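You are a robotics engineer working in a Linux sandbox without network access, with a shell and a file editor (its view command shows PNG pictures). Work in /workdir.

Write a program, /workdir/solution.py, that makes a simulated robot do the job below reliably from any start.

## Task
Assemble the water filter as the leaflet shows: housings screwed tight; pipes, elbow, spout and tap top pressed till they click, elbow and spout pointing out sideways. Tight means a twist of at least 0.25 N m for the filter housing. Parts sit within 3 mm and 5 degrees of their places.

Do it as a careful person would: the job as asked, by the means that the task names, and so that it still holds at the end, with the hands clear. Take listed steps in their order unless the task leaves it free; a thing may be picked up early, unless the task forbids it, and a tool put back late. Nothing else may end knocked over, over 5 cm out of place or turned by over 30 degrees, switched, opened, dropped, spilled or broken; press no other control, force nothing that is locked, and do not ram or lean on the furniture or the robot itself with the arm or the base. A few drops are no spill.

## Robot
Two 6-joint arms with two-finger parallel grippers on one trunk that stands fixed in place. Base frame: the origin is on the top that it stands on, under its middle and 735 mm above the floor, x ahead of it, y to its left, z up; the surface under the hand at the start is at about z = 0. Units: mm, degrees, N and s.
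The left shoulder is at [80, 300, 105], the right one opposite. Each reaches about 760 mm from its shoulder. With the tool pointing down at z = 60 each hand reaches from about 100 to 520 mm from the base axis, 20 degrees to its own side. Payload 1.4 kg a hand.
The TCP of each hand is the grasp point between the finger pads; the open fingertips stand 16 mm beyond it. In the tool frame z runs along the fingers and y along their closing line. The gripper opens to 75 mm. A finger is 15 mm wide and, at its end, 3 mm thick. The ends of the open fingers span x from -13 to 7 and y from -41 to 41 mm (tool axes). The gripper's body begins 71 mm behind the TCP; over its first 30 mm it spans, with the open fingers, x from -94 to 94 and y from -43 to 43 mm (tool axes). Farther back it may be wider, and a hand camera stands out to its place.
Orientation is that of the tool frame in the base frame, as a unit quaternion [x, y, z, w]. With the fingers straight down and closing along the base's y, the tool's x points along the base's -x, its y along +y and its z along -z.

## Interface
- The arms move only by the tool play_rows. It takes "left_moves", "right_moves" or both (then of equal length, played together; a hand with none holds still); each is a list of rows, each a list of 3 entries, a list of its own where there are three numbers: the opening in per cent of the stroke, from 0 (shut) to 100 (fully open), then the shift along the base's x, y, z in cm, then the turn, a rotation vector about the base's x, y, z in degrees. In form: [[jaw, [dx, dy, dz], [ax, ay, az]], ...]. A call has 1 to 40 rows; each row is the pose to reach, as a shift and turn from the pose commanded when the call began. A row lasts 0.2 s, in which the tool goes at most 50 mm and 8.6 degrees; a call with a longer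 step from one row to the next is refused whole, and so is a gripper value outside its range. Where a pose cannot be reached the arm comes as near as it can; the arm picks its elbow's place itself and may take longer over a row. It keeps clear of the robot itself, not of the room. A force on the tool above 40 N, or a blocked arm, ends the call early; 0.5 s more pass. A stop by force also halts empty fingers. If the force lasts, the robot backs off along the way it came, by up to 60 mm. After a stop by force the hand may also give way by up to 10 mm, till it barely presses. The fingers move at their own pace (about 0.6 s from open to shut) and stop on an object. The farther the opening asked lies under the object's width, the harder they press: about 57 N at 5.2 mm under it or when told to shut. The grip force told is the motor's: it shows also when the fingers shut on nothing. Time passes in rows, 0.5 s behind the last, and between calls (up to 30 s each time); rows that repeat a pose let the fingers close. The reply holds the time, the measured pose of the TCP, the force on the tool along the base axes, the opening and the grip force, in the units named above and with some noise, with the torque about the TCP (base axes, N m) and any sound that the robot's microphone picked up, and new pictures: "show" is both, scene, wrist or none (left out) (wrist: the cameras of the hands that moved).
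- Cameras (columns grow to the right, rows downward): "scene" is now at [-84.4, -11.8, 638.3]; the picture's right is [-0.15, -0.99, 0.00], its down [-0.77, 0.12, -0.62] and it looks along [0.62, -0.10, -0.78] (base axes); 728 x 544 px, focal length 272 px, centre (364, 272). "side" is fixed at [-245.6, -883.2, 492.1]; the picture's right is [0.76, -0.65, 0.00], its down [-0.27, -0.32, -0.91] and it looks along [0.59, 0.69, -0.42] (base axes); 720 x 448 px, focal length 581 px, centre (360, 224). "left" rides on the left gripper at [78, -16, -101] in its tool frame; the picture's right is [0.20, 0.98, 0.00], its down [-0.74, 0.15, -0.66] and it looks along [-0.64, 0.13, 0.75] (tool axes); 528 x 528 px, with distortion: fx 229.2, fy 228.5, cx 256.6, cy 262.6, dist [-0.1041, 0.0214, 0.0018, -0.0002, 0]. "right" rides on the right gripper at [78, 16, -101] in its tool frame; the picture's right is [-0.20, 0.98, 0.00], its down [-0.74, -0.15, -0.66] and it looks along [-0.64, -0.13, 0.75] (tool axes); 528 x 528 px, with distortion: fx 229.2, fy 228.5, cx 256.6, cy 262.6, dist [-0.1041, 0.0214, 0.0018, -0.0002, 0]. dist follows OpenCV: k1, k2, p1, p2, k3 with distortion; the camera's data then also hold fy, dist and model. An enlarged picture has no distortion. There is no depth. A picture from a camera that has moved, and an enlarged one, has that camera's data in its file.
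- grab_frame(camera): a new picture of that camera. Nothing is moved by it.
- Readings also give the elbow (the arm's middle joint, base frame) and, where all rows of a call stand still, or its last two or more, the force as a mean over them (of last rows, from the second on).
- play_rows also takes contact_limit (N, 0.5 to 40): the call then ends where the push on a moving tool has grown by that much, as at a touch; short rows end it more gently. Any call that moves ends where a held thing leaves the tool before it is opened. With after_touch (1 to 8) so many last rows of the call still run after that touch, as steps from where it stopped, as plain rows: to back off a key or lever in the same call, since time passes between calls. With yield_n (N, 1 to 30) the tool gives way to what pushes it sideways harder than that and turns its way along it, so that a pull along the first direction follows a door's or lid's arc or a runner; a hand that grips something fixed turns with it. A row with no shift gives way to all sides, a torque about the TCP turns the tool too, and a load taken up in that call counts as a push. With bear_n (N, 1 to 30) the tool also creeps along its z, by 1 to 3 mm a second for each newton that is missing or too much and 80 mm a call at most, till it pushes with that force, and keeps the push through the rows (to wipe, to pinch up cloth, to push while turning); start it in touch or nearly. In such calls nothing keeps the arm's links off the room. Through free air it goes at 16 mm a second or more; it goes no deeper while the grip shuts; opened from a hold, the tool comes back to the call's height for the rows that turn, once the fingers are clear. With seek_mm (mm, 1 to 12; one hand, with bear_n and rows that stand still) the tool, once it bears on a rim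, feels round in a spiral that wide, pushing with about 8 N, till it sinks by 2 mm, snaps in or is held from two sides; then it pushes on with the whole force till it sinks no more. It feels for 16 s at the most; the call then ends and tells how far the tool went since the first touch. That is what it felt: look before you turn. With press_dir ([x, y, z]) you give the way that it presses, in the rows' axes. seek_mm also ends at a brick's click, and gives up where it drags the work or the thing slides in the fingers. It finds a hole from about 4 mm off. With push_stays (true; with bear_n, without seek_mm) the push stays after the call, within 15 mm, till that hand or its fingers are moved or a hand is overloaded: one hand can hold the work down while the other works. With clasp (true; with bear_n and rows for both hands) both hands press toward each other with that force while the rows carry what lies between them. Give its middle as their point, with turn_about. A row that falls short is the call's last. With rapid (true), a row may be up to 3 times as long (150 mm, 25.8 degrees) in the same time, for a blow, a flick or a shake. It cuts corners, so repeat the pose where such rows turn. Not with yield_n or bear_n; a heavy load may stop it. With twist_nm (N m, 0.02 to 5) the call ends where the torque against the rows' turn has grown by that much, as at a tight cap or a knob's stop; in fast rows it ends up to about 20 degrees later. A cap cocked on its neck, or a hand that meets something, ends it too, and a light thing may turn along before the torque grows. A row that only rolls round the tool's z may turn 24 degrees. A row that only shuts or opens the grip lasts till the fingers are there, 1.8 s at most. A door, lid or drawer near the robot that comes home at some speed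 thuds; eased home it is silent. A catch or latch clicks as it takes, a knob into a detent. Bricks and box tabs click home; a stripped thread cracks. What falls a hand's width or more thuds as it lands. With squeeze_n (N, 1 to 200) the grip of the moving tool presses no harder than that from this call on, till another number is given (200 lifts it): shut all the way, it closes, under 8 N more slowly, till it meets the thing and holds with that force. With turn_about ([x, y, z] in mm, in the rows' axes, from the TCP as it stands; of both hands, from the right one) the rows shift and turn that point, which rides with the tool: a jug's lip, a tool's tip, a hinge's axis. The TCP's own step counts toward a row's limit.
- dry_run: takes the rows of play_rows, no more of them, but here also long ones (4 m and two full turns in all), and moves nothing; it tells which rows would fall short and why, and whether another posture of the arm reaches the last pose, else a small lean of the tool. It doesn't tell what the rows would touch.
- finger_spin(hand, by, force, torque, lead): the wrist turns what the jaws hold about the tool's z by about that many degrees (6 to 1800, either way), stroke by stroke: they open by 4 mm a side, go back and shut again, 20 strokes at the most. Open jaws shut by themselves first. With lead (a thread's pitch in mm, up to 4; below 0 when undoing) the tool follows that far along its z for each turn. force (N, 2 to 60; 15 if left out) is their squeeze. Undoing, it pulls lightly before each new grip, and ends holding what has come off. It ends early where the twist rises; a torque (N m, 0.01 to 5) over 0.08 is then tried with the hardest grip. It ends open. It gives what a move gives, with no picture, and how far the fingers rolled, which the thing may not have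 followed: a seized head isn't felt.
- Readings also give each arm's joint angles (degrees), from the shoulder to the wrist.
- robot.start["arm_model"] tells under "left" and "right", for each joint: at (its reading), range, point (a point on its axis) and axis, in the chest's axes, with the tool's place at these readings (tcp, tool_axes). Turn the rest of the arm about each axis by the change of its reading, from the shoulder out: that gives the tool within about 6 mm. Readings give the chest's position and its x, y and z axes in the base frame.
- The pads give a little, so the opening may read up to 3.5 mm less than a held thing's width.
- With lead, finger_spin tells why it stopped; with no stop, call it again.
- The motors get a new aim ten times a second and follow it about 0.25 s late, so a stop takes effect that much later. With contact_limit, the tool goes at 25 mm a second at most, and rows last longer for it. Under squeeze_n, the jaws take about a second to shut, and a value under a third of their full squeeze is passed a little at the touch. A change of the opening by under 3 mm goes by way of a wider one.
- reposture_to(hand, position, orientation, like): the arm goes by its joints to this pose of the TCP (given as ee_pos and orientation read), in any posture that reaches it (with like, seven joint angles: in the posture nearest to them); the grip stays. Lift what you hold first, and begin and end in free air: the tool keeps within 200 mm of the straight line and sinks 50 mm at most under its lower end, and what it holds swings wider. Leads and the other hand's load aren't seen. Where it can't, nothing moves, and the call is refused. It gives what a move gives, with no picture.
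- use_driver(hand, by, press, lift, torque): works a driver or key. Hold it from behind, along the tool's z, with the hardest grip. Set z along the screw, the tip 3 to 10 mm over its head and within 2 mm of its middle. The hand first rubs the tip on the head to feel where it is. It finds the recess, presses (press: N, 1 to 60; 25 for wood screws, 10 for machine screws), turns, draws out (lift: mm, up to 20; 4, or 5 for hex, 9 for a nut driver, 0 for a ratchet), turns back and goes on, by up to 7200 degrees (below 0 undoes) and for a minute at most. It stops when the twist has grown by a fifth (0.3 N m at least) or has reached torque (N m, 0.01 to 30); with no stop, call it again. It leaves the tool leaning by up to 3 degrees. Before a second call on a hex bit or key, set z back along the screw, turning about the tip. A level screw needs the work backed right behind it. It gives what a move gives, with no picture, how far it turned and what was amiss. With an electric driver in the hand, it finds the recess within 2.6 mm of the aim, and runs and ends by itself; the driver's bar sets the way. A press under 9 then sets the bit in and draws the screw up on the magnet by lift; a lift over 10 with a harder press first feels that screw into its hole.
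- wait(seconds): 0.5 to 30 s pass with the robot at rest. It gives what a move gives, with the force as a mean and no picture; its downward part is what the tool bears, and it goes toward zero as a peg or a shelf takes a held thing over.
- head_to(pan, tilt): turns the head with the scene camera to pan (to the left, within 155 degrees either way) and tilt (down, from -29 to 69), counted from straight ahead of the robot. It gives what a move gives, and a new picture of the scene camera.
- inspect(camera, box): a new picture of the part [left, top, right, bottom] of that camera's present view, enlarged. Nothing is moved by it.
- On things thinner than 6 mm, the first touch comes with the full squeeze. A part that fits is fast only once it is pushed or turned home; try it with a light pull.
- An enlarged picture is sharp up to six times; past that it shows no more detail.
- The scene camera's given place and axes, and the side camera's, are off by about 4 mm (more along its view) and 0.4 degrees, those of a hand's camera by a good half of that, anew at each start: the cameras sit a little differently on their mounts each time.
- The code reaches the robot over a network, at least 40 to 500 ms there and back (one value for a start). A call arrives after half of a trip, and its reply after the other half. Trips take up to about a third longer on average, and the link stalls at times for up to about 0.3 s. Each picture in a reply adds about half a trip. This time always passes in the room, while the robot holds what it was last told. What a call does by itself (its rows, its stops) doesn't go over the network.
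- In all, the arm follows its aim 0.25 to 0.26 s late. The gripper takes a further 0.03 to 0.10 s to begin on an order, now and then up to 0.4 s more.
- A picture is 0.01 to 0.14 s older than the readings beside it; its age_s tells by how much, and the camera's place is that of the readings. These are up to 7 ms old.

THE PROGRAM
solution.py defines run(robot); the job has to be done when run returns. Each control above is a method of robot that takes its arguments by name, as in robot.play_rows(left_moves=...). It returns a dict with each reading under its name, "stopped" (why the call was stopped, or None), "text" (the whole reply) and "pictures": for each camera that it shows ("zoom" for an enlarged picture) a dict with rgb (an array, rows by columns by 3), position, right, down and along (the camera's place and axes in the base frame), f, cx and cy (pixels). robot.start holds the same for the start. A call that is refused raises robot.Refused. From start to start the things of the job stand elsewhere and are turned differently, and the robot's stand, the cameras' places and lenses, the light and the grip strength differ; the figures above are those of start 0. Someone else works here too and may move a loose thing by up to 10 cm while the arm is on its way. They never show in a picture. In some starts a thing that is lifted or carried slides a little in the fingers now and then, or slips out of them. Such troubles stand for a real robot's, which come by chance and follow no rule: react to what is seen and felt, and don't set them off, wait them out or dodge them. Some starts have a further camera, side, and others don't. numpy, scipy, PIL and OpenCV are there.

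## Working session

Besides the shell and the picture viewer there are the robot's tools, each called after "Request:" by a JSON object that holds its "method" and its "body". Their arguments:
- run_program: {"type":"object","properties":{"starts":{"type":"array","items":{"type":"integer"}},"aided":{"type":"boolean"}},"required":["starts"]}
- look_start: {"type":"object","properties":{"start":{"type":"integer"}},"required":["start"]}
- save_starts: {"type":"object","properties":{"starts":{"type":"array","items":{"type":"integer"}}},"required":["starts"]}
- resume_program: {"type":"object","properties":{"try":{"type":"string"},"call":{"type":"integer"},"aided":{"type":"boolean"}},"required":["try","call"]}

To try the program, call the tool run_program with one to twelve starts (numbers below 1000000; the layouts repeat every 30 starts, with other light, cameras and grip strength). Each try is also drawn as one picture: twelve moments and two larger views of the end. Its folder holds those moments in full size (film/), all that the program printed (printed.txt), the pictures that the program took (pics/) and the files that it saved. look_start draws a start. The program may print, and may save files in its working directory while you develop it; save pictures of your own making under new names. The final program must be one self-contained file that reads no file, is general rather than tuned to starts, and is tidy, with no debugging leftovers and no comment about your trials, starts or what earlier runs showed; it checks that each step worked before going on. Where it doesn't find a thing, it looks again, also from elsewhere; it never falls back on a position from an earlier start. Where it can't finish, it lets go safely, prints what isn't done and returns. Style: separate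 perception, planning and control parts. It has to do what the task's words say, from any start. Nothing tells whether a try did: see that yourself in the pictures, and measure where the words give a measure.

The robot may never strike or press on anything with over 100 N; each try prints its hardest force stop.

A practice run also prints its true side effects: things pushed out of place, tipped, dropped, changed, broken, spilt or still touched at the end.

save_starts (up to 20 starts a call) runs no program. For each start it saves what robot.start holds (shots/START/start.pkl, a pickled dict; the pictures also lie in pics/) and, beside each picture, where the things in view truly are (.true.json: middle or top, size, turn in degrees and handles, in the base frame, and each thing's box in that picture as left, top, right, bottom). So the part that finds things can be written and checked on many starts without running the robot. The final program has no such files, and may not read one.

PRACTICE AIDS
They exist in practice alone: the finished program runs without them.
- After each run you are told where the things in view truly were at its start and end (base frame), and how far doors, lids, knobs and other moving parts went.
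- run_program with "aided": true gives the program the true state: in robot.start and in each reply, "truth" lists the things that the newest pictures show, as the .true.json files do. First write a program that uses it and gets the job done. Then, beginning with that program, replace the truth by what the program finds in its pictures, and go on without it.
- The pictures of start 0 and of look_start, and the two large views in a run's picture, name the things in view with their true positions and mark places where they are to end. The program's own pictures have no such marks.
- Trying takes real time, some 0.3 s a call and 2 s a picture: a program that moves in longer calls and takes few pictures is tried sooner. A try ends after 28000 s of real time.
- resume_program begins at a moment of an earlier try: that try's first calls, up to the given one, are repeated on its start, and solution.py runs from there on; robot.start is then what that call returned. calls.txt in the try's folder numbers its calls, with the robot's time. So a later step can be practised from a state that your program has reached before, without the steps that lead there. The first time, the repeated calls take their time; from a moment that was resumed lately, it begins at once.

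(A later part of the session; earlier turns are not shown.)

```bash
cd /workdir; cat src/s80_eyes.py; cat src/s65_paths.py
```

```text
from s70_arm import *  #DEV

# ======================================================================================
# PERCEPTION AT WORK: takes the pictures and keeps the world and the calibration up to date.
# ======================================================================================

# How far a part may lie from where it is thought to be in the fingers: along and about the tool's axes.
KNOWN_GRIP = ((0.6, 0.3, 0.6), (0.7, 1.5, 0.7))
FRESH_GRIP = ((2.0, 1.5, 2.0), (2.5, 4.0, 2.5))
SLIPPED_GRIP = ((5.0, 1.5, 5.0), (5.0, 8.0, 5.0))


def nudged_onto_edges(view, shape, T, screens, span):
    """A pose shifted across the line of sight, by up to span millimetres, to where its outline fits best."""
    middle = apply(T, shape.middle)
    while view.pixel_size(middle) < span / 22:
        view = view.halved()
    size = view.pixel_size(middle)
    steps = np.arange(-int(span / size) - 1, int(span / size) + 2)
    shifts = np.array(list(itertools.product(steps, steps)))
    scores = Outline(view, shape, T, screens).search(shifts, view.edge_maps(2)) - 0.05 * (norm(shifts) * size / span) ** 2
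    turning = view.T[:3, :3] @ np.cross(EZ, np.r_[shifts[scores.argmax()] / view.f, 0.0])
    return small_moves(np.r_[0, 0, 0, turning / DEG], view.eye) @ T


def slipped_poses(view, kind, frame, grip):
    """The likeliest poses of a part that has swung or slid between the pads."""
    view = view.halved()
    maps, shifts = view.edge_maps(2), np.array(list(itertools.product((-3, 0, 3), range(-6, 7, 3))))
    swings = itertools.product(range(-96, 97, 12), (-9, 0, 9), (-9, 0, 9), (0,) if kind.is_round else (-25, 0, 25))
    slides = itertools.product([0], range(-30, 31, 6), range(-18, 37, 6), [0])
    tried = []
    for swing, x, z, spin in sorted({*swings, *slides}):
        T = frame @ shift(x, 0.0, z + 8.0) @ turn(1, swing * DEG) @ shift(z=-8.0) @ grip @ turn(2, spin * DEG)
        outline = Outline(view, kind.shape, T, (), 7.0)
        tried.append((outline.search(shifts, maps).max() * min(1.0, outline.share / 0.4), T))
    tried.sort(key=lambda entry: -entry[0])
    return [nudged_onto_edges(view, kind.shape, T, (), 5.0) for _, T in tried[:4]]


class Eyes:
    def __init__(self, robot, arms, calibration):
        self.robot, self.arms, self.calibration = robot, arms, calibration
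        self.world, self.white, self.head, self.correction = None, np.ones(3), None, np.eye(4)
        self.lenses = {hand: View(robot.start["pictures"][hand]) for hand in HANDS}
        self.lens_mounts = {hand: inverse(pose_from_reading(robot.start, hand)) @ self.lenses[hand].told for hand in HANDS}

    def arm_screens(self, hands=HANDS):
        return [arm_solid(hand, self.arms[hand].q) for hand in hands]

    def finger_screens(self, arm):
        tool = arm.tool
        return [finger.moved(tool) for finger in finger_screens(round(arm.width))]

    def close_screens(self, arm):
        """An arm as it truly stands, with its fingers in detail."""
        kinematics = arm.kinematics()
        return [arm_solid(arm.hand, arm.q + kinematics.offsets).subset(slice(-1)).moved(kinematics.footing)] + self.finger_screens(arm)

    def scene_view(self, picture):
        view = View(picture, self.white)
        view.T, view.screens = self.correction @ view.told, self.arm_screens()
        return view

    def scene_zoom(self, corners):
        pixels = self.head.project(corners)
        low, high = pixels.min(0).clip(0, self.head.size - 40), pixels.max(0).clip(40, self.head.size)
        return self.scene_view(self.robot.inspect(camera="scene", box=[int(v) for v in (*low, *high)])["pictures"]["zoom"])

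    def scene_tiles(self, board):
        """Enlarged views that cover the table."""
        tile = np.array(list(itertools.product((-150, 150), (-185, 185), (0, 50))))
        return [self.scene_zoom(tile + (board[0, 3] + x, board[1, 3] + y, 0)) for y in (470, 157, -157, -470) for x in (-125, 130)]

    def first_survey(self, tilt):
        """Turns the head to the board for good, and measures the board; returns views of the table."""
        board = rough_board(View(self.robot.head_to(pan=0.0, tilt=tilt)["pictures"]["scene"]))
        picture = self.robot.head_to(pan=math.degrees(math.atan2(board[1, 3], 640.0)), tilt=tilt)["pictures"]["scene"]
        self.white = white_balance(View(picture), board)
        self.head = self.scene_view(picture)
        tiles = self.scene_tiles(board)
        board, self.correction = measure_board(tiles, board)
        for view in tiles + [self.head]:
            view.T = self.correction @ view.told
        self.world = World(board)
        return tiles

    def survey(self, tiles=None, on_base=False):
        """Looks the whole table over: finds the base, drops the parts that have gone, adds those that are missing."""
        world = self.world
        if tiles is None:
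            self.head = self.scene_view(self.robot.grab_frame(camera="scene")["pictures"]["scene"])
            tiles = self.scene_tiles(world.board)
        if world.base is None or quality([Outline(v, BASE, world.base, world.screens(base=False)) for v in tiles], 3.0)[0] < 0.4:
            base = find_base(self.head, tiles, world)
            if base is None:
                raise Trouble("the base is not to be seen")
            world.set_base(base)
            self.calibration.loosen_base(2.0, 0.4)
        for part in world.loose():
            views = best_views(tiles, part.middle, part.kind.shape.reach, 1)
            screens = world.screens([part])
            if views and part.doubt != UNCLEAR and Outline(views[0], part.kind.shape, part.T, screens).share > 0.5:
                T = nudged_onto_edges(views[0], part.kind.shape, part.T, screens, 4.0)
                if quality([Outline(views[0], part.kind.shape, T, screens)], 2.0)[0] < FAINT * part.kind.sure:
                    world.parts.remove(part)
        Finder(tiles, world).add_missing()
        if on_base:
            Finder(tiles, world, on_base).add_missing((world.base[:3, 3], 200.0))
        log("   tiles", [show("survey", v, [Outline(v, p.kind.shape, p.T, world.screens([p]), 6) for p in world.standing()]) for v in tiles][0])  #DEV
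        log("survey", [f"{p.kind.name[:4]}{p.middle.round().astype(int).tolist()}{getattr(p, 'share', 0):.2f}".replace(" ", "") for p in world.loose()], "missing", [k.name for k in missing_parts(world)])  #DEV

    def wrist_view(self, arm, point=None, radius=0.0):
        """A picture from the hand: all of it, or enlarged round a point."""
        hand, lens = arm.hand, self.lenses[arm.hand]
        if point is None:
            reply = self.robot.grab_frame(camera=hand)
        else:
            lens.T = arm.camera_frame @ self.lens_mounts[hand]
            half = np.clip(radius / lens.pixel_size(point), 70.0, lens.size.min() / 2 - 1)
            centre = lens.project(point).clip(half, lens.size - half)
            reply = self.robot.inspect(camera=hand, box=[int(v) for v in (*(centre - half), *(centre + half))])
        if hand + "_ee_pos" in reply:
            arm.note(reply)
        view = View(reply["pictures"][hand if point is None else "zoom"], self.white)
        self.calibration.move_on(hand, arm.q)
        self.place(view, arm)
        return view

    def place(self, view, arm):
        self.calibration.place_view(view, arm.hand, arm.posture)
        view.screens = self.finger_screens(arm) + self.arm_screens([other(arm.hand)])

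    def sight(self, arm, view, shape, T, screens, own_spread=None, start=None, least=0.35, size_error=0.0):
        """Fits a thing that is expected at T, and learns from it. Returns its pose, or None if it does not fit."""
        centred = pose(position=shape.middle)
        expected = T @ centred
        slopes, firmness = self.calibration.expect(arm.hand, arm.posture, expected[:3, 3], own_spread)
        doubt = math.sqrt(np.linalg.eigvalsh(np.linalg.inv(firmness)[:3, :3]).max())
        if start is None:
            start = nudged_onto_edges(view, shape, T, screens, np.clip(3.0 * doubt, 5.0, 45.0))
        outlines_at = lambda M: [Outline(view, shape, M @ inverse(centred), screens)]
        widths = (8.0, 5.0, 3.0, 2.0, 1.3, 1.0) if doubt > 4.0 else (4.0, 2.5, 1.5, 1.0)
        seen, gained = fit_pose(start @ centred, outlines_at, expected, firmness, widths,
                                depth_blur(view, expected[:3, 3], size_error))
        share, surprise = quality(outlines_at(seen))[0], difference(seen, expected)
        log("   sight", share, "chi", round(surprise @ firmness @ surprise), surprise[:3], surprise[3:] / DEG, show(f"sight {share:.2f}", view, outlines_at(seen)))  #DEV
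        if share < least or surprise @ firmness @ surprise > 60.0:
            return None
        before = view.T
        base_step = self.calibration.learn(slopes, firmness, surprise, gained)
        self.world.set_base(nudged(self.world.base @ pose(position=BASE.middle), base_step) @ pose(position=-BASE.middle))
        self.place(view, arm)
        return view.T @ inverse(before) @ seen @ inverse(centred)

    def sight_base(self, arm, view, more_screens=()):
        """Returns whether the base is seen, be it some way off where it was, as far as it is in view at all."""
        screens = self.world.screens(base=False) + list(more_screens)
        if Outline(view, BASE, self.world.base, screens).lengths().sum() < 60.0:
            return True
        if self.sight(arm, view, BASE, self.world.base, screens) is not None:
            return True
        covariance = self.calibration.covariance.copy()
        self.calibration.loosen_base((10.0, 10.0, 1.0), (0.5, 0.5, 3.0))
        if self.sight(arm, view, BASE, self.world.base, screens, least=0.5) is not None:
            return True
        self.calibration.covariance = covariance
        return False

    def sight_fixture(self, arm, view, on_base, more_screens=()):
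        """Returns whether the base is seen, or else the holders on the board."""
        if on_base:
            return self.sight_base(arm, view, more_screens)
        world = self.world
        screens = world.fixture_screens(on_base) + list(more_screens)
        seen = self.sight(arm, view, SOCKET_HOLDERS, world.board, screens, spread((2.5, 2.5, 1.0), (0.3, 0.3, 0.4)))
        world.holders = world.holders if seen is None else seen
        return seen is not None

    def sight_part(self, arm, part):
        """Looks at a loose part from close by. Returns how clearly it shows (1 and more is clear, 0 not at all),
        and its pose as the hand sees it; None if too much of it is hidden."""
        kind, world, socket = part.kind, self.world, self.world.socket_under(part)
        view = self.wrist_view(arm, part.middle, 1.15 * kind.shape.reach + (24.0 if socket is None else 55.0))
        on_base, screens = world.over_base(part.middle), world.screens([part])
        if Outline(view, kind.shape, part.T, screens).share < 0.4:
            log("   hidden", show("hidden", view, [Outline(view, kind.shape, part.T, screens)]))  #DEV
            return None
        if socket is not None:
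            local = inverse(world.fixture(on_base)) @ socket
            self.sight_fixture(arm, view, on_base)
            socket = world.fixture(on_base) @ local
        small = coarsened(view, 0.42)
        resting = Resting(small, kind, world, [part])
        if socket is None:
            T, share, evidence = resting.fit(nudged_onto_edges(small, kind.shape, part.T, screens, 12.0), 8.0, ((5.0, 3.0), (2.0, 1.0)))
        else:
            T, share, evidence = resting.socketed(socket, np.array([-15, 0, 15]))
        fits = Finder([small], world, on_base).candidates(kind, 2, (apply(part.T, search_shape(kind).middle), 22.0), [part])
        log("   look", "prior", share, evidence, [f[1:] for f in fits])  #DEV
        fits += [(T, share, evidence + 0.15 * abs(evidence) + 2.0)] * bool(share > FAINT * kind.sure)
        if not fits:
            log("   not there", resting.shows_colour(part.T), show("not there", view, [Outline(view, kind.shape, part.T, screens)]))  #DEV
            return 0.1 * resting.shows_colour(part.T), part.T
        T, share, _ = fit = max(fits, key=lambda fit: fit[2])
        if world.socket_under(Part(kind, T)) is None:
            T = self.refined(arm, view, kind, resting.levelled(fit)[0], screens)
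        else:  #DEV
            log("   socketed", show(f"socketed {share:.2f}", view, [Outline(view, kind.shape, T, screens)]))  #DEV
        return share / kind.sure, min(T @ kind.equals(SPINS * 3), key=lambda C: norm(difference(C, part.T)[3:]))

    def refined(self, arm, view, kind, T, screens):
        """A resting part's pose from the full picture; the level of the table tells about the arm too."""
        lowest = apply(T, kind.corners)[apply(T, kind.corners)[:, 2].argmin()]
        sunk = 0.7 if abs(lowest[2] - self.world.floor(lowest)) < 1.0 else 2.5
        tilt = 0.7 if sunk < 1.0 and kind.apart(kind.levelled(T), T)[1] < 1.0 * DEG else 5.0
        seen = self.sight(arm, view, kind.shape, T, screens, spread((8.0, 8.0, sunk), (tilt, tilt, 5.0)), T, FAINT * kind.sure,
                          0.025 if kind.colour == CHROME else 0.008)
        return T if seen is None else seen

    def sight_held(self, arm, view, kind, grip, looseness):
        """Fits the part in the fingers. grip: its pose in the camera's frame as last known.
        Returns the new one (the same while other things hide the part), or None if the part is not there."""
        shape, frame, screens = kind.shape, arm.camera_frame, self.world.screens()
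        pivot, T = inverse(grip) @ shift(z=8.0), frame @ grip
        outlines_at = lambda M: [Outline(view, shape, M @ inverse(pivot), screens)]
        if outlines_at(T @ pivot)[0].share < 0.4 * Outline(view, shape, T).share:
            return grip

        def fitted(start, expected, looseness, handicap):
            firmness = information(*looseness, frame[:3, :3])
            M = fit_pose(start @ pivot, outlines_at, expected @ pivot, firmness, (6.0, 4.0, 2.5, 1.5, 1.0))[0]
            return quality(outlines_at(M), max(1.5, 0.3 / view.pixel_size(M[:3, 3])))[0] - handicap, M @ inverse(pivot)

        fits = [fitted(start, T, looseness, 0.0) for start in (T, nudged_onto_edges(view, shape, T, (), 3.0 * max(looseness[0])))]
        if max(share for share, _ in fits) < 0.85 * kind.sure:
            fits += [fitted(start, T, SLIPPED_GRIP, 0.06) for start in (T, nudged_onto_edges(view, shape, T, (), 8.0))]
        if max(share for share, _ in fits) < 0.75 * kind.sure:
            fits += [fitted(start, start, SLIPPED_GRIP, 0.12) for start in slipped_poses(view, kind, frame, grip)]
        if len(fits) > 2: log("   slipped?", [f[0] for f in fits])  #DEV
        share, seen = max(fits, key=lambda fit: fit[0])
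        d = difference(inverse(frame) @ seen @ pivot, grip @ pivot); log("   held", share, d[:3], d[3:] / DEG, show(f"held {share:.2f}", view, [Outline(view, shape, seen, screens)]))  #DEV
        return inverse(frame) @ seen if share > 0.42 * kind.sure else None

    def align(self, view, on_base, point, more_screens):
        """Shifts a view till the base, or else the board's holders, appear round a point where they are thought to be.
        Returns whether they are seen."""
        shape, T = BASE if on_base else SOCKET_HOLDERS, self.world.fixture(on_base)
        screens, centre = self.world.fixture_screens(on_base) + list(more_screens), pose(position=point)
        outlines_at = lambda M: [Outline(view, shape, M @ inverse(centre) @ T, screens)]
        start = nudged_onto_edges(view, shape, T, screens, 14.0) @ inverse(T) @ centre
        seen = fit_pose(start, outlines_at, centre, information(6.0, 0.5), (5.0, 3.0, 2.0, 1.3, 1.0))[0]
        share, evidence = quality(outlines_at(seen))
        log("   aligned", share, evidence, difference(seen, centre)[:3], difference(seen, centre)[3:] / DEG)  #DEV
        view.T = centre @ inverse(seen) @ view.T
        return share > 0.42 and evidence > 12.0

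    def sight_held_twice(self, arm, views, kind, grip):
        """Fits the part in the fingers to the hand's own view and to one from another side.
        Returns its pose in the camera's frame, or None if the second view does not show it."""
        shape, frame, screens = kind.shape, arm.camera_frame, self.world.screens()
        T, pivot = frame @ grip, inverse(grip) @ shift(z=8.0)
        outlines_at = lambda M: [Outline(view, shape, M @ inverse(pivot), screens) for view in views]
        depth, firmness = unit(T[:3, 3] - views[0].eye), information((3.5, 1.5, 3.5), (3.0, 5.0, 3.0), frame[:3, :3])
        fitted = lambda start: fit_pose(start @ pivot, outlines_at, T @ pivot, firmness, (4.0, 2.5, 1.5, 1.0, 1.0))[0]
        evidence = lambda M: quality(outlines_at(M))[1]
        seen = max((fitted(lifted(T, away * depth)) for away in (0.0, 2.0, -2.0, 4.5, -4.5)), key=evidence)
        if quality(outlines_at(seen)[1:])[0] < 0.8 * kind.sure:
            starts = [lifted(T, away * depth) for away in (7.5, -7.5, 11.0, -11.0)]
            starts += [T @ pivot @ turn(axis, angle * DEG) @ inverse(pivot) for axis in range(3) for angle in (7.0, -7.0)]
            starts += [nudged_onto_edges(views[1], shape, T, screens, 12.0)]
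            seen = max([seen] + [fitted(start) for start in starts], key=evidence)
        own, second = (quality([outline])[0] for outline in outlines_at(seen))
        N = seen @ inverse(pivot); d = difference(N, T); log("   TWICE", kind.name[:5], own, second, "along", d[:3] @ depth, self.world.base[:3, :3].T @ d[:3], self.world.base[:3, :3].T @ d[3:] / DEG, show(f"second {second:.2f}", views[1], [outlines_at(seen)[1], Outline(views[1], BASE, self.world.base, self.world.screens(base=False), 9)]))  #DEV
        return inverse(frame) @ seen @ inverse(pivot) if min(own, second) > 0.62 * kind.sure and second > 0.3 else None

    def sight_near(self, view, part, shift_mm, turn_deg, start=None, screens=()):
        """Fits a part close to where it is thought to be. Returns the share of its outline seen, and its pose."""
        shape, screens = part.kind.shape, self.world.screens([part]) + list(screens)
        centred = pose(position=shape.middle)
        outlines_at = lambda M: [Outline(view, shape, M @ inverse(centred), screens)]
        M = fit_pose((part.T if start is None else start) @ centred, outlines_at, part.T @ centred,
                     information(shift_mm, turn_deg), (5.0, 3.0, 2.0, 1.3, 1.0))[0]
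        return quality(outlines_at(M))[0], M @ inverse(centred)

    def turned_by(self, view, part):
        """By what angle a part that is fast in its socket points beside where it should; None if it is not seen."""
        share, T = max((self.sight_near(view, part, (0.5, 0.5, 0.8), (0.7, 0.7, 20.0), part.T @ turn(2, angle * DEG))
                        for angle in (0.0, -6.0, 6.0, -15.0, 15.0, -28.0, 28.0)), key=lambda fit: fit[0])
        outline = Outline(view, part.kind.shape, T, self.world.screens([part]))
        log("  TURNED", part.kind.name, share, outline.share, difference(T, part.T)[2], difference(T, part.T)[5] / DEG, show("turned", view, [outline]))  #DEV
        return difference(T, part.T)[5] if share > 0.8 * part.kind.sure and outline.share > 0.6 else None

    def sits_well(self, arm, part):
        """Whether a part that has been let go is seen in its place, and the pose in which it is seen best, if any."""
        kind = part.kind
        view = self.wrist_view(arm, part.middle, max(kind.shape.reach + 15.0, 75.0))
        self.sight_base(arm, view)
        home_share, home = self.sight_near(view, part, (kind.play, kind.play, 0.6), (0.6, 0.6, 1.5))
        share, seen = max((self.sight_near(view, part, 4.0, 4.0, lifted(part.T, rise * EZ)) for rise in (0.0, 4.0, 9.0, kind.entry)),
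                          key=lambda fit: fit[0])
        zs, zT = self.sight_near(view, part, (0.3, 0.3, 4.0), (0.3, 0.3, 3.0), seen)  #DEV
        off = lambda T: np.r_[self.world.base[:3, :3].T @ (apply(T, kind.shape.middle) - part.middle), kind.apart(T, part.T)[1] / DEG]  #DEV
        log("  SITS", kind.name[:5], home_share, off(home), "free", share, off(seen), "z", zs, off(zT)[2:], show("home", view, [Outline(view, kind.shape, home, self.world.screens([part]))]))  #DEV
        distance, angle = kind.apart(home, part.T)
        well = home_share > max(0.6 * kind.sure, share - 0.08) and distance < 1.7 + 1.4 * kind.play and angle < 4.0 * DEG
        return well, seen if share > FAINT * kind.sure else None
from s60_grasps import *  #DEV

# ======================================================================================
# PLANNING, PATHS: moves through free air, and postures from which the hand's camera sees well.
# ======================================================================================

CRUISING_HEIGHT = 150.0


class Pathfinder:
    """Paths for one arm. load: points (tool frame) of what it carries."""

    def __init__(self, around, opening, load, random):
        self.around, self.arm, self.random = around, around.arm, random
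        self.points = np.r_[hand_points(around.hand, opening), load]
        self.radii = np.r_[HAND[:, 3] + HAND[:, 5], np.ones(len(load))]

    def room(self, q):
        """For postures: the room round the arm, the hand and its load, and the height of their lowest point."""
        tools = self.arm.tool(q)
        points = apply(tools, self.points)
        gaps = np.minimum(self.around.all.gaps(points, self.radii).min(-1), self.around.arm_gaps(q))
        gaps = np.minimum(gaps, self.around.body.gaps(points[..., :len(HAND), :], HAND[:, 3] + SELF_MARGINS).min(-1))
        solved, margin = self.arm.solve(tools)
        steady = (margin > -1.5 * DEG) & (np.abs(solved - q).max(-1) < 1e-3)
        return np.where(steady, gaps, -NEVER), (points[..., 2] - self.radii).min(-1)

    def edge_cost(self, a, b, least):
        """Seconds for a straight move of the joints, more where it passes close to things or sweeps low."""
        if not np.abs(a - b).max():
            return 0.0
        rough = apply(self.arm.tool(np.linspace(a, b, 5)), self.points[::9])
        length = norm(np.diff(rough, axis=0)).sum(0).max()
        q = np.linspace(a, b, 3 + int(length / 14))
        gaps, lowest = self.room(q)
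        if gaps.min() < least:
            return NEVER
        sweep = norm(np.diff(self.arm.tool(q)[:, :2, 3], axis=0))
        low = ramp(lowest[1:], CRUISING_HEIGHT, CRUISING_HEIGHT - 60.0) @ sweep
        return 0.4 + max(length / 230.0, np.abs(a - b).max() / 0.7) + low / 90.0 + length / 12.0 * np.mean(ramp(gaps, 22.0, 0.0) ** 2)

    def path(self, start, goal):
        """Joint waypoints after the start, or None. Both ends may first be raised by the shoulder."""
        least = min(2.0, self.room(np.array([start, goal]))[0].min() - 1.0)
        direct = self.edge_cost(start, goal, least)
        if direct < 1.0 + max(np.abs(start - goal).max() / 0.6, norm(difference(*self.arm.tool(np.array([start, goal])))[:3]) / 180):
            return [goal]
        raises = np.array([(0, 0), (-6, 0), (-14, 0), (-24, 0), (-16, 10), (-34, 14)]) @ np.eye(6)[1:3] * DEG
        ups, downs = ([(self.edge_cost(end, end + r, least), end + r) for r in raises] for end in (start, goal))
        ups, downs = ([entry for entry in side if entry[0] < NEVER] for side in (ups, downs))
        best = (direct, [goal])
        for (up, a), (down, b) in sorted(itertools.product(ups, downs), key=lambda pair: pair[0][0] + pair[1][0]):
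            if up + down + np.abs(a - b).max() / 0.7 < best[0]:
                best = min(best, (up + self.edge_cost(a, b, least) + down, [a, b, goal]), key=lambda entry: entry[0])
        for _ in range(60 if best[0] >= NEVER and ups and downs else 0):
            (up, a), (down, b) = (side[self.random.integers(len(side))] for side in (ups, downs))
            via = (a + b + PARKED * self.random.uniform(0, 1)) / 2 + self.random.normal(size=6) * 0.3
            via = via.clip(JOINT_LOW + 0.1, JOINT_HIGH - 0.1)
            cost = up + down + self.edge_cost(a, via, least)
            if cost < best[0]:
                best = min(best, (cost + self.edge_cost(via, b, least), [a, via, b, goal]), key=lambda entry: entry[0])
        return best[1] if best[0] < NEVER else None

    def viewpoints(self, point, distances, screens, lowest=35.0):
        """Free postures from which the camera has a point in plain view, and the camera's places."""
        count, random, hand = 2500, self.random, self.around.hand
        height, heading = np.arcsin(random.uniform(math.sin(lowest * DEG), 1.0, count)), random.uniform(0, 2 * math.pi, count)
        away = np.c_[np.cos(height) * np.cos(heading), np.cos(height) * np.sin(heading), np.sin(height)]
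        eyes = point + away * random.uniform(*distances, (count, 1))
        sight = frame_along(unit((-0.3, -0.004 * CAMERA_SIDE[hand], 1.0)))
        facing = turn(2, heading) @ turn(1, -math.pi / 2 - height) @ turn(2, random.uniform(0, 2 * math.pi, count))
        tools = pose(facing[:, :3, :3] @ sight.T, eyes) @ pose(position=-CAMERA_AT[hand])
        q, margin = self.arm.solve(tools)
        some = np.nonzero(margin > 7 * DEG)[0][:150]
        some = some[self.room(q[some])[0] > 20.0]
        some = [k for k in some if not any(screen.hide(point[None] + 30.0 * away[k], eyes[k])[0] for screen in screens)]
        return q[some], eyes[some]


def hidden_cost(kind, T, eye, screens):
    """From 0 to 1, for how much of a part's lower end is hidden from a camera, and of its tip if it has to point a way."""
    seen = ~np.any([screen.hide(apply(T, kind.hull), eye) for screen in screens], 0)
    cost = ramp(np.average(seen, weights=1.0 / (kind.hull[:, 2] + 15.0)), 0.8, 0.25)
    tip = kind.hull[:, 0] > 0.6 * kind.hull[:, 0].max()
    return cost + 0.6 * ramp(seen[tip].mean(), 0.8, 0.2) * (kind in POINTERS)


class Survey:
    """Which spots of the table still need a look from a hand. Those hidden from the head count most;
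    a thorough survey takes in all the others too."""

    def __init__(self, world, head, thorough):
        x, y = np.meshgrid(np.arange(60.0, 680.0, 22.0), world.board[1, 3] + np.arange(-605.0, 606.0, 22.0))
        cells = np.stack([x.ravel(), y.ravel(), np.zeros(x.size)], 1)
        cells[:, 2] = np.where(world.over_base(cells), world.base[2, 3], world.floor(cells)) + 12.0
        self.cells = cells[world.on_table(cells) & (world.obstacles().gaps(cells) > 6.0)]
        self.world, self.on_base, self.least = world, thorough, 1.5 if thorough else 5.0
        hidden = head.hidden(self.cells, world.screens() + world.fittings)
        self.need = np.where(hidden, 1.0, 0.12 * thorough)
        self.near = norm(self.cells[:, None] - self.cells) < 110.0

    def worth_while(self):
        return (self.near @ self.need).max() > self.least

    def next_aim(self):
        around = self.near[(self.near @ self.need).argmax()]
        aim = np.average(self.cells[around], 0, self.need[around])
        self.need[around] *= 0.6
        return aim

    def best_eyes(self, aim, eyes):
        """The numbers of the camera's places, those first from which least is hidden."""
        around, screens = norm(self.cells - aim) < 140.0, self.world.screens() + self.world.fittings
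        hidden = [np.any([screen.hide(self.cells[around], eye) for screen in screens], 0) for eye in eyes]
        return np.argsort([row @ self.need[around] for row in hidden])

    def seen(self, view):
        clear = view.inside(view.project(self.cells), 30) & ~view.hidden(self.cells, self.world.screens() + self.world.fittings)
        self.need[clear] *= 0.1
```

```bash
cd /workdir; cat src/s85_hands.py
```

```text
from s80_eyes import *  #DEV

# ======================================================================================
# CONTROL, THE SKILLS: moving about, taking, seating, pressing and screwing.
# ======================================================================================

# Where a part is tried, one try after the other: millimetres away from the hand's camera, and across.
TRIES = [(0.0, 0.0)] * 3 + [(1.6, 0.0), (-1.6, 0.0), (0.0, 1.4), (0.0, -1.4)]


class Misfit(Trouble):
    """A part does not go into its place the way it is held."""


class Hands:
    """Both arms at work. One part at most is held: held is the part, grip its pose in the camera's frame,
    place where it is being seated, in the frame of the base or else of the board's holders."""

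    def __init__(self, robot):
        self.calibration, self.random = Calibration(), np.random.default_rng(0)
        self.arms = {hand: Arm(robot, hand, self.calibration) for hand in HANDS}
        self.eyes = Eyes(robot, self.arms, self.calibration)
        self.sightings = dict.fromkeys(HANDS, 0)
        self.held = self.holder = self.grip = self.width = self.back = self.place = self.on_base = self.slack = None

    @property
    def world(self):
        return self.eyes.world

    # ---- moving about ----

    def pathfinder(self, arm, opening=None):
        load = apply(self.grip_in_tool(), self.held.kind.hull) if arm is self.holder else np.zeros((0, 3))
        opening = arm.width if opening is None else max(opening, arm.width)
        carried = [] if self.holder in (None, arm) else [self.held.kind.body.moved(self.held_pose())]
        return Pathfinder(Surroundings(self.world, self.arms, arm.hand, more=carried), opening, load, self.random)

    def go_to_any(self, arm, postures, opening=None):
        """Moves an arm through free air to the first of some postures that has a free way. Returns whether any has."""
        pathfinder = self.pathfinder(arm, opening)
        path = next(filter(None, (pathfinder.path(arm.q, q) for q in postures[:4])), None)
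        if path is not None:
            arm.travel(path, opening)
        return path is not None

    def go(self, arm, q, opening=None):
        self.make_way(arm)
        if not self.go_to_any(arm, [q], opening):
            raise Trouble(f"there is no free way for the {arm.hand} arm")

    def make_way(self, arm):
        self.park(self.arms[other(arm.hand)])

    def park(self, arm):
        if np.abs(arm.q - PARKED).max() > 4 * DEG:
            if not self.go_to_any(arm, [PARKED]):
                arm.slide(lifted(arm.tool, 30.0 * EZ))
                if not self.go_to_any(arm, [PARKED]):
                    raise Trouble(f"there is no free way back for the {arm.hand} arm")
            arm.synchronise(PARKED)

    def rise(self):
        """From the starting posture to the parked one, before anything is known of the table."""
        for arm in self.arms.values():
            raised = arm.q.copy()
            raised[1] = -15 * DEG
            arm.travel([raised, PARKED])
            arm.synchronise(PARKED)

    def view_base(self, arm):
        """Looks at the base from the posture that teaches the most about it and about the arm."""
        world, hand = self.world, arm.hand
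        self.make_way(arm)
        aim = apply(world.base, np.array([self.random.uniform(-60, 60), 0.0, 20.0]))
        distances = (270, 360) if self.sightings[hand] < 2 else (220, 330)
        postures = self.pathfinder(arm).viewpoints(aim, distances, world.screens(base=False), 40.0)[0][:30]
        costs = [np.linalg.slogdet(self.calibration.expect(hand, (q, np.zeros(6)), aim)[1])[1] + 1.5 * np.abs(q - arm.q).max()
                 for q in postures]
        self.sightings[hand] += 1
        if self.go_to_any(arm, postures[np.argsort(costs)]) and not self.eyes.sight_base(arm, self.eyes.wrist_view(arm)):
            self.sightings[hand] -= 0.75
            raise Trouble("the base is not where it was")

    def calibrate(self, arm):
        """Gets an arm ready for work: the other one out of its way, and its own errors known."""
        self.make_way(arm)
        while not self.is_calibrated(arm):
            self.view_base(arm)

    def is_calibrated(self, arm):
        return self.sightings[arm.hand] >= 6

    def nearest_arm(self, point):
        return min(self.arms.values(), key=lambda arm: norm(ARM_FOOT[arm.hand] - point) - 150.0 * self.is_calibrated(arm))

    def view_from_elsewhere(self, arm, part, earlier):
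        """Brings the hand's camera to where it sees a part from another side than from some earlier places.
        Returns whether there is such a place."""
        self.calibrate(arm)
        for distances in ((130 + 0.6 * part.kind.shape.reach, 220), (190, 330)):
            postures, eyes = self.pathfinder(arm).viewpoints(part.middle, distances, self.world.screens([part]), 30.0)
            novelty = np.min([angle_between(eyes - part.middle, eye - part.middle) for eye in earlier], 0)
            costs = 0.3 * np.abs(postures - arm.q).max(1) - np.minimum(novelty, 50 * DEG)
            if self.go_to_any(arm, postures[np.argsort(costs)]):
                return True
        return False

    def examine(self, arm, part, at_hand=False):
        """Looks at a loose part from close by, and from further sides till it shows clearly. at_hand: the first look
        is from where the hand is. Returns whether the part is there; if not, it is struck off."""
        eyes, looks = [arm.eye], []
        for count in range(3):
            if (count or not at_hand) and not self.view_from_elsewhere(arm, part, eyes):
                break
            eyes.append(arm.eye)
            looks += filter(None, [self.eyes.sight_part(arm, part)])
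            if looks and (looks[-1][0] > 0.95 or sum(not clarity for clarity, _ in looks) == 2):
                break
        clarity, T = max(looks, key=lambda look: look[0], default=(1.0 - part.doubt, part.T))
        log("   examined", part.kind.name, [c for c, _ in looks], "moved", apply(T, part.kind.shape.middle) - part.middle, part.kind.apart(T, part.T)[1] / DEG)  #DEV
        if clarity < 0.95 and 2 * sum(not clarity for clarity, _ in looks) > len(looks):
            self.world.refute(part)
            return False
        part.T, part.doubt = T, CLEAR if clarity > 0.95 else UNCLEAR
        return True

    def witnesses(self, kind, T, penalty, by_head, arms):
        """Enlarged views of a part at a socket, aligned with that socket: from the head, then from some free arms.
        penalty: for a camera's place, by how much it is the wrong one; from 1 on it is of no use."""
        world, eyes = self.world, self.eyes
        middle, radius = apply(T, 0.8 * kind.shape.middle), max(80.0, kind.shape.reach + 30.0)
        holder = eyes.close_screens(self.holder) if self.holder else []
        screens = holder + world.screens([part for part in world.standing() if part.kind is kind])
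        cost = lambda eye: penalty(eye) + hidden_cost(kind, T, eye, screens)
        aligned = lambda view: eyes.align(view, world.over_base(T[:3, 3]), T[:3, 3], [kind.shape.opaque.moved(T).grown(2.0)])
        log("   head cost", cost(eyes.head.eye))  #DEV
        if by_head and cost(eyes.head.eye) < 0.7:
            view = eyes.scene_zoom(middle + 0.7 * radius * np.array(list(itertools.product((-1, 1), repeat=3))))
            view.screens = holder or view.screens
            if aligned(view):
                yield view
        for arm in filter(self.is_calibrated, arms):
            postures, places = self.pathfinder(arm).viewpoints(middle, (radius + 130.0, 420.0), [], 25.0)
            costs = np.array([cost(eye) for eye in places[:50]])
            order = np.argsort(costs + 0.12 * np.abs(postures[:50] - arm.q).max(1))
            log("   hand costs", np.sort(costs)[:4])  #DEV
            if self.go_to_any(arm, postures[order[costs[order] < 1.0]]):
                view = eyes.wrist_view(arm, middle, radius)
                view.screens = eyes.finger_screens(arm) + holder
                self.park(arm)
                if aligned(view):
                    yield view

    def verify(self, kinds):
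        """Examines the faint sightings of some kinds."""
        for part in self.world.loose():
            if part.doubt == UNCHECKED and part.kind in kinds:
                self.examine(self.nearest_arm(part.middle), part)

    def search(self, survey, kinds, found):
        """Looks with the hands' cameras where the head sees badly, till parts of some kinds are found."""
        self.verify(kinds)
        while not found() and survey.worth_while():
            aim = survey.next_aim()
            arm = self.nearest_arm(aim)
            self.calibrate(arm)
            postures, eyes = self.pathfinder(arm).viewpoints(aim, (200, 300), [], 50.0)
            if self.go_to_any(arm, postures[survey.best_eyes(aim, eyes[:25])]):
                view = self.eyes.wrist_view(arm, aim, 170.0)
                survey.seen(view)
                known = list(self.world.parts)
                Finder([view], self.world, survey.on_base).add_missing()
                for part in self.world.loose():
                    part.doubt = part.doubt if part in known else UNCHECKED
                log("  search", aim, "missing", [k.name for k in missing_parts(self.world, CLEAR)], show("search", view, [Outline(view, p.kind.shape, p.T, self.world.screens([p]), 6) for p in self.world.loose()]), now())  #DEV
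                self.verify(kinds)

    # ---- taking and leaving ----

    def grip_in_tool(self):
        return self.calibration.mount(self.holder.hand) @ self.grip

    def held_pose(self):
        return self.holder.camera_frame @ self.grip

    def tool_for(self, T):
        """The tool's pose that brings the held part to T."""
        return T @ inverse(self.grip_in_tool())

    def holding(self):
        return self.holder.hand, inverse(self.grip_in_tool()), self.width, self.back

    def approach(self, part, leg, place):
        """Looks at the part from close by and plans anew, till the hand stands before the grasp of the plan."""
        for _ in range(4):
            arm = self.arms[leg.hand]
            self.calibrate(arm)
            stand_off = leg.source @ leg.T @ shift(z=-leg.back)
            log("  leg", leg.hand, leg.cost, "final" if leg.final else "stop", "tilt", round(angle_between(stand_off[:3, 2], -EZ) / DEG), ">", round(angle_between((leg.target @ leg.T)[:3, 2], -EZ) / DEG), "w", leg.width, "at", part.middle, now())  #DEV
            with self.shunning(leg.source @ leg.T):
                self.go(arm, arm.joints_for(stand_off), float(opening_for(leg.width)))
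            before = arm.q
            if not self.examine(arm, part, at_hand=True):
                raise Trouble(f"the {part.kind.name} is not where it was")
            routers = (Router(self.world, self.arms, part, place, favour=(arm.hand, before), slack=leg.slack + more) for more in (0.0, 1.5))
            leg = next(filter(None, (router.best() for router in routers)), None)
            if leg is None:
                raise Trouble(f"the {part.kind.name} cannot be brought to its place")
            blind = np.abs(arm.q - before).max() > 1.0 * DEG
            if leg.hand == arm.hand and (blind or row_load(arm.tool, leg.source @ leg.T @ shift(z=-leg.back)) < 2.2):
                break
        return leg

    @contextlib.contextmanager
    def shunning(self, tool):
        """If what is done within goes wrong, later plans keep away from this pose of the tool."""
        try:
            yield
        except Trouble:
            self.world.shunned.append(tool)
            raise

    def reach(self, arm, grasp, back, opening):
        """Puts the open fingers round a thing."""
        grasp, brushing = Surroundings(self.world, self.arms, arm.hand).above_floor(grasp, opening)
        stand_off = grasp @ shift(z=-back)
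        if row_load(arm.tool, stand_off) > 0.3 or abs(opening - arm.opening) > 2.0:
            self.go(arm, arm.joints_for(stand_off), opening)
        miss = arm.home_in(grasp, -back * grasp[:3, 2], not brushing)
        if 1.8 < norm(miss[:3]) < 7.0 and not brushing:
            miss = arm.glide(grasp, -10.0 * grasp[:3, 2])
        if norm(miss[:2]) > 4.5 or abs(miss[2]) > (7.0 if brushing else 4.5):
            arm.slide(stand_off)
            raise Trouble("the fingers met something on their way")

    def close(self, arm, width, back):
        """Shuts the fingers on a thing of a known width."""
        opening = arm.opening
        arm.grip(0.0)
        log("   gripped", arm.width, "of", width)  #DEV
        if not -4.5 < arm.width - width < 3.0:
            arm.grip(opening)
            arm.slide(arm.tool @ shift(z=-back))
            raise Trouble("the fingers did not close on the part")

    def pick(self, part, leg):
        arm = self.arms[leg.hand]
        part.misses += 1
        with self.shunning(leg.source @ leg.T):
            self.reach(arm, leg.source @ leg.T, leg.back, float(opening_for(leg.width)))
            self.close(arm, leg.width, leg.back)
            grip = inverse(arm.tool) @ leg.source
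            grip[1, 3] = inverse(leg.T)[1, 3]
            self.held, self.holder, self.width, self.back, part.held = part, arm, leg.width, leg.back, True
            self.grip, arm.heard, arm.payload = inverse(self.calibration.mount(arm.hand)) @ grip, [], part.kind.weight
            arm.slide(lifted(arm.tool, leg.lift), 90.0)
            self.look_at_held(FRESH_GRIP)
        part.misses, part.doubt = 0, CLEAR

    def check_held(self):
        """Gives the held part up for lost if the fingers have shut on nothing."""
        if self.held is not None and self.holder.width < 0.4 * self.width:
            log("  LOST", self.held.kind.name, self.holder.width)  #DEV
            self.world.parts.remove(self.held)
            self.forget_held()
        return self.held is not None

    def forget_held(self):
        self.held.held, self.holder.payload = False, 0.0
        self.held = self.holder = self.place = None

    def look_at_held(self, looseness, radius=None):
        arm, kind = self.holder, self.held.kind
        if not self.check_held():
            raise Trouble(f"the {kind.name} has slipped out of the fingers")
        centre = apply(self.held_pose(), kind.shape.middle * (0.5 if radius else 1.0))
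        view = self.eyes.wrist_view(arm, centre, radius or kind.shape.reach + 20.0)
        grip = self.eyes.sight_held(arm, view, kind, self.grip, looseness)
        if grip is None:
            raise Trouble(f"the {kind.name} is not to be seen in the fingers")
        self.grip = grip
        return view

    def seems_held(self, looseness):
        """Looks at the held part. Returns whether it was seen."""
        with contextlib.suppress(Trouble):
            return self.look_at_held(looseness) is not None
        return False

    def let_go(self):
        arm, part = self.holder, self.held
        snapped = part.place is not None and part.kind.finish == "click"
        if snapped:
            self.push(3.0, 0.0)
        else:
            arm.relax()
        part.T = self.held_pose()
        part.T = self.world.settled(part) if part.place is None else self.world.base @ part.place
        self.forget_held()
        arm.grip(float(opening_for(self.width)))
        arm.slide(arm.tool @ shift(z=-self.back), 90.0)
        if snapped and not arm.clicked():
            part.place = None
            raise Trouble(f"the {part.kind.name} has come loose again")

    def put_down(self, leg):
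        arm = self.holder
        self.go(arm, arm.joints_for(self.tool_for(lifted(leg.target, leg.rise))))
        if not self.seems_held(FRESH_GRIP) and self.held is None:
            raise Trouble("the part has slipped out of the fingers")
        around = Surroundings(self.world, self.arms, arm.hand)
        arm.home_in(around.above_floor(self.tool_for(leg.target), opening_for(self.width))[0], 0.7 * leg.rise, False)
        self.let_go()

    # ---- seating ----

    @property
    def fixture(self):
        return self.world.fixture(self.on_base)

    def offset(self):
        """Where the held part's mouth is, from its place and in the fixture's axes."""
        return apply(inverse(self.fixture), self.held_pose()[:3, 3]) - self.place[:3, 3]

    def over_place(self, height, aside=np.zeros(3)):
        return self.tool_for(self.fixture @ lifted(self.place, aside + height * EZ))

    def hover(self, height, run_up, aside=np.zeros(3)):
        """Brings the held part exactly over its place."""
        for allowed in (3.0, 3.0, 6.0):
            if norm(self.holder.glide(self.over_place(height, aside), run_up * EZ)[:3]) < allowed:
                return
        raise Trouble(f"the {self.held.kind.name} does not come to stand over its place")

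    def cross_check(self, view, by_head, by_hand):
        """One camera tells distances poorly: fits the held part again, with a second view besides the hand's own."""
        kind, T, free = self.held.kind, self.held_pose(), self.arms[other(self.holder.hand)]
        same_side = lambda eye: ramp(angle_between(eye - T[:3, 3], view.eye - T[:3, 3]), 50 * DEG, 18 * DEG)
        for second in self.witnesses(kind, T, same_side, by_head, [free] * by_hand):
            grip = self.eyes.sight_held_twice(self.holder, [view, second], kind, self.grip)
            if grip is not None:
                self.grip = grip
                return

    def look_at_place(self, looseness):
        """Sees the held part and its place in one picture, which it returns."""
        world, kind = self.world, self.held.kind
        view = self.look_at_held(looseness, 85.0)
        screens = [kind.shape.opaque.moved(self.held_pose())]
        if not self.eyes.sight_fixture(self.holder, view, self.on_base, screens):
            raise Trouble(f"the place for the {kind.name} is not to be seen")
        for below in world.standing() if kind is GUIDE else ():
            if below.kind in CARTRIDGES and below.place is not None and norm((below.place - self.place)[:2, 3]) < 5.0:
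                share, T = self.eyes.sight_near(view, below, (1.2, 1.2, 0.6), 0.5, screens=screens)
                top = apply(inverse(world.base) @ T, 90.5 * EZ)
                log("   support", share, top - below.place[:3, 3], show("support", view, [Outline(view, below.kind.shape, T, screens)]))  #DEV
                if share > 0.3:
                    self.place = pose(self.place[:3, :3], top)
        log("  at", self.offset())  #DEV
        around = Surroundings(world, self.arms, self.holder.hand, slack=max(3.0, self.slack + 1.0))
        tools = np.array([self.over_place(height) for height in (0.0 if kind.finish == "click" else kind.drop, kind.entry + 13.0)])
        if around.solve(tools)[1].min() < 2.0 * DEG or around.hand_gaps(tools, self.width).min() < -0.5:
            raise Trouble(f"the {kind.name} has moved in the fingers")
        return view

    def seat(self, leg):
        """Lowers the held part into a place; at the end of its route, a part that clicks is pressed home."""
        arm, kind = self.holder, self.held.kind
        upright = kind.twins[-1] if leg.target[2, 2] < 0 else np.eye(4)
        self.on_base, self.slack = self.world.over_base(leg.target[:3, 3]), leg.slack
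        self.place, self.grip = inverse(self.fixture) @ leg.target @ upright, self.grip @ upright
        # A spare socket may stand higher than the part's own.
        entry = kind.entry + (3.0 if self.on_base and not leg.final else 0.0)
        self.go(arm, arm.joints_for(self.over_place(kind.hover + entry - kind.entry)))
        self.look_at_place(FRESH_GRIP)
        if kind is HOUSING:
            self.hover(kind.hover - 3.0, 5.0)
            arm.slide(self.over_place(entry + 14.0))
        away = unit((self.place[:3, 3] - apply(inverse(self.fixture), arm.eye)) * (1.0, 1.0, 0.0))
        for count, (beyond, across) in enumerate(TRIES):
            aside = beyond * away + across * np.cross(EZ, away)
            self.hover(entry + 5.0, 8.0, aside)
            view = self.look_at_place(KNOWN_GRIP)
            self.cross_check(view, by_head=count == 1 or (kind.finish == "click" and count != 2),
                             by_hand=count in (1, 2) or (leg.final and kind in POINTERS))
            arm.glide(self.over_place(kind.entry - 3.5, aside), (entry - kind.entry + 9.0) * EZ, free=False)
            self.calibration.loosen_base((0.7, 0.7, 0.2), (0.1, 0.1, 0.2))
            log("  entered", self.offset(), "of", kind.entry)  #DEV
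            for _ in range(2):
                astray = (aside - self.offset()) * (1.0, 1.0, 0.0)
                if self.offset()[2] > kind.entry - 2.5 and norm(astray) < 4.0:
                    self.push(3.5, 1.0, astray)
            entered = self.offset()[2] < kind.entry - 2.5 and norm(self.offset()[:2]) < 6.0
            if entered and (self.press() if leg.final and kind.finish == "click" else self.sink()):
                return
            self.withdraw(entry + 11.0)
        raise Misfit(f"the {kind.name} does not go in")

    def withdraw(self, height):
        """Takes the held part straight up to a height over its place."""
        self.holder.relax()
        self.holder.slide(lifted(self.holder.tool, (height - self.offset()[2]) * self.fixture[:3, 2]))

    def lower(self, height):
        if self.offset()[2] > height + 1.5:
            self.holder.slide(lifted(self.holder.tool, (height - self.offset()[2]) * self.fixture[:3, 2]), 25.0)
            log("  down", self.offset())  #DEV

    def push(self, force, depth, aside=np.zeros(3)):
        """Pushes the held part down with a force, following it by a depth, and sideways by a small shift.
        Returns how far it sank."""
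        down, aside = -self.fixture[:3, 2], self.fixture[:3, :3] @ aside
        load, step = force * down + aside * min(1.0, 1.5 / (norm(aside) + 1e-9)), depth * down + aside
        step = self.holder.bear(np.r_[load, 0, 0, 0], self.held_pose()[:3, 3], np.r_[step, 0, 0, 0])
        log("  push", force, self.offset(), "read", np.array(self.holder.reply[self.holder.hand + "_wrist_force"]), self.holder.width)  #DEV
        return step[:3] @ down

    def sink(self):
        """Takes a part that has entered its place as far down as it goes easily. Returns whether that is far enough."""
        kind = self.held.kind
        self.lower({HOUSING: kind.drop - 2.0, GUIDE: 1.0}.get(kind, kind.drop - 0.5 if kind.finish else 0.0))
        for _ in range(8):
            if self.offset()[2] < kind.drop + (-1.0 if kind is HOUSING else 1.0) or self.push(3.0 if kind is SPOUT else 5.0, 1.5) < 0.5:
                break
        return self.offset()[2] < kind.drop + 1.0

    def press(self):
        """Presses a part that has entered its place. Returns whether it clicked."""
        self.lower(1.0)
        for force in (5.0, 9.0, 14.0, 20.0, 26.0):
            astray = norm(self.offset()[:2]) > 7.0 or self.offset()[2] < -7.0
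            if not self.holder.clicked() and not astray:
                self.push(force, np.clip(self.offset()[2], 0.5, 2.0))
        return self.holder.clicked()

    # ---- screwing ----

    def screw(self, part):
        """Turns a housing clockwise, stroke by stroke, till it is tight."""
        stroke = Stroke(self.world, self.arms, part)
        if stroke.cost >= NEVER:
            raise Trouble("no hand can turn the housing")
        arm = self.arms[stroke.hand]
        log("  stroke", stroke.hand, stroke.cost, stroke.angle / DEG, "tilt", angle_between(stroke.T[:3, 2], -EZ) / DEG, "z", stroke.T[2, 3])  #DEV
        self.calibrate(arm)
        self.go(arm, arm.joints_for(part.T @ stroke.T @ shift(z=-stroke.back)), FULL_OPENING)
        if not self.eyes.sight_base(arm, self.eyes.wrist_view(arm, part.middle, 110.0)):
            self.view_base(arm)
            self.go(arm, arm.joints_for(part.T @ stroke.T @ shift(z=-stroke.back)), FULL_OPENING)
        frame, full = part.T, THREAD_TURNS * 2 * math.pi
        with self.shunning(frame @ stroke.T):
            self.reach(arm, frame @ stroke.T, stroke.back, FULL_OPENING)
            stalls = 0
            # Short of the thread's end, one firm stroke may be the arm's own friction: it takes three in a row.
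            while stalls < (1 if part.wound > full - 8.0 * DEG else 3) and part.wound < 1.4 * full:
                self.close(arm, stroke.width, stroke.back)
                start = arm.tool
                firm, angle = self.wind(arm, frame, stroke.angle, full - part.wound)
                stalls = firm * (1 + stalls * (angle < 10.0 * DEG))
                part.wound += angle
                frame = recentred(frame, start, arm.tool)
                log("  wound", part.wound / DEG, firm, "axis", frame[:3, 3] - part.T[:3, 3], now())  #DEV
                arm.grip(FULL_OPENING)
                arm.follow(frame @ turn(2, np.linspace(-angle, 0.0, 3 + int(abs(angle) / (7 * DEG)))[1:]) @ stroke.T)
            self.calibration.loosen_base((3.0, 3.0, 0.3), (0.2, 0.2, 1.5))
            part.finished = stalls > 0 and part.wound > 0.85 * full
            arm.slide(frame @ stroke.T @ shift(z=-stroke.back), 90.0)
            if not stalls:
                part.place, part.wound = None, 0.0
            if not part.finished:
                raise Trouble("the housing jams before it is down" if stalls else "the housing does not take the thread")
        self.view_base(arm)

    def wind(self, arm, frame, stroke, to_go):
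        """Turns the gripped housing piece by piece, each from where the hand has truly got to, so as not to drag
        the base. to_go: the turn after which it should grow tight. Returns whether it is firm, and the turn made."""
        start, point, axis = arm.tool, apply(frame, 100.0 * EZ), frame[:3, 2]
        turned = lambda: -difference(arm.tool, start)[3:] @ axis
        for _ in range(20):
            before = turned()
            piece = min(stroke - before, np.clip(to_go - before - 10 * DEG, 14 * DEG, 42 * DEG))
            if piece < 4 * DEG:
                break
            angles = np.linspace(0.0, piece, 5 + int(piece / (14 * DEG)))[1:]
            moves = frame @ turn(2, -angles) @ shift(z=-THREAD_PITCH * angles / (2 * math.pi)) @ inverse(frame)
            try:
                arm.follow(moves @ arm.tool, twist_nm=0.3)
                resisted = turned() < before + piece - 1.5 * DEG
                log("   turn", turned() / DEG, "lag", (before + piece - turned()) / DEG, np.array(arm.reply[arm.hand + "_ft_torque"]), arm.width)  #DEV
            except Stopped:
                resisted = True
            if resisted and self.stands_twist(arm, point, axis):
                return True, turned()
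        return False, turned()

    def stands_twist(self, arm, point, axis):
        """Twists the gripped housing ever harder, to over twice what tight means. Returns whether it holds."""
        for twist in (0.3, 0.45, 0.6):
            step = arm.bear(np.r_[0, 0, 0, -twist * axis], point, np.r_[0, 0, 0, -0.3 * DEG * axis])
            log("   twist", twist, step[:3], step[3:] / DEG, np.array(arm.reply[arm.hand + "_ft_torque"]), arm.width)  #DEV
        arm.relax()
        return -step[3:] @ axis < 1.6 * DEG
```

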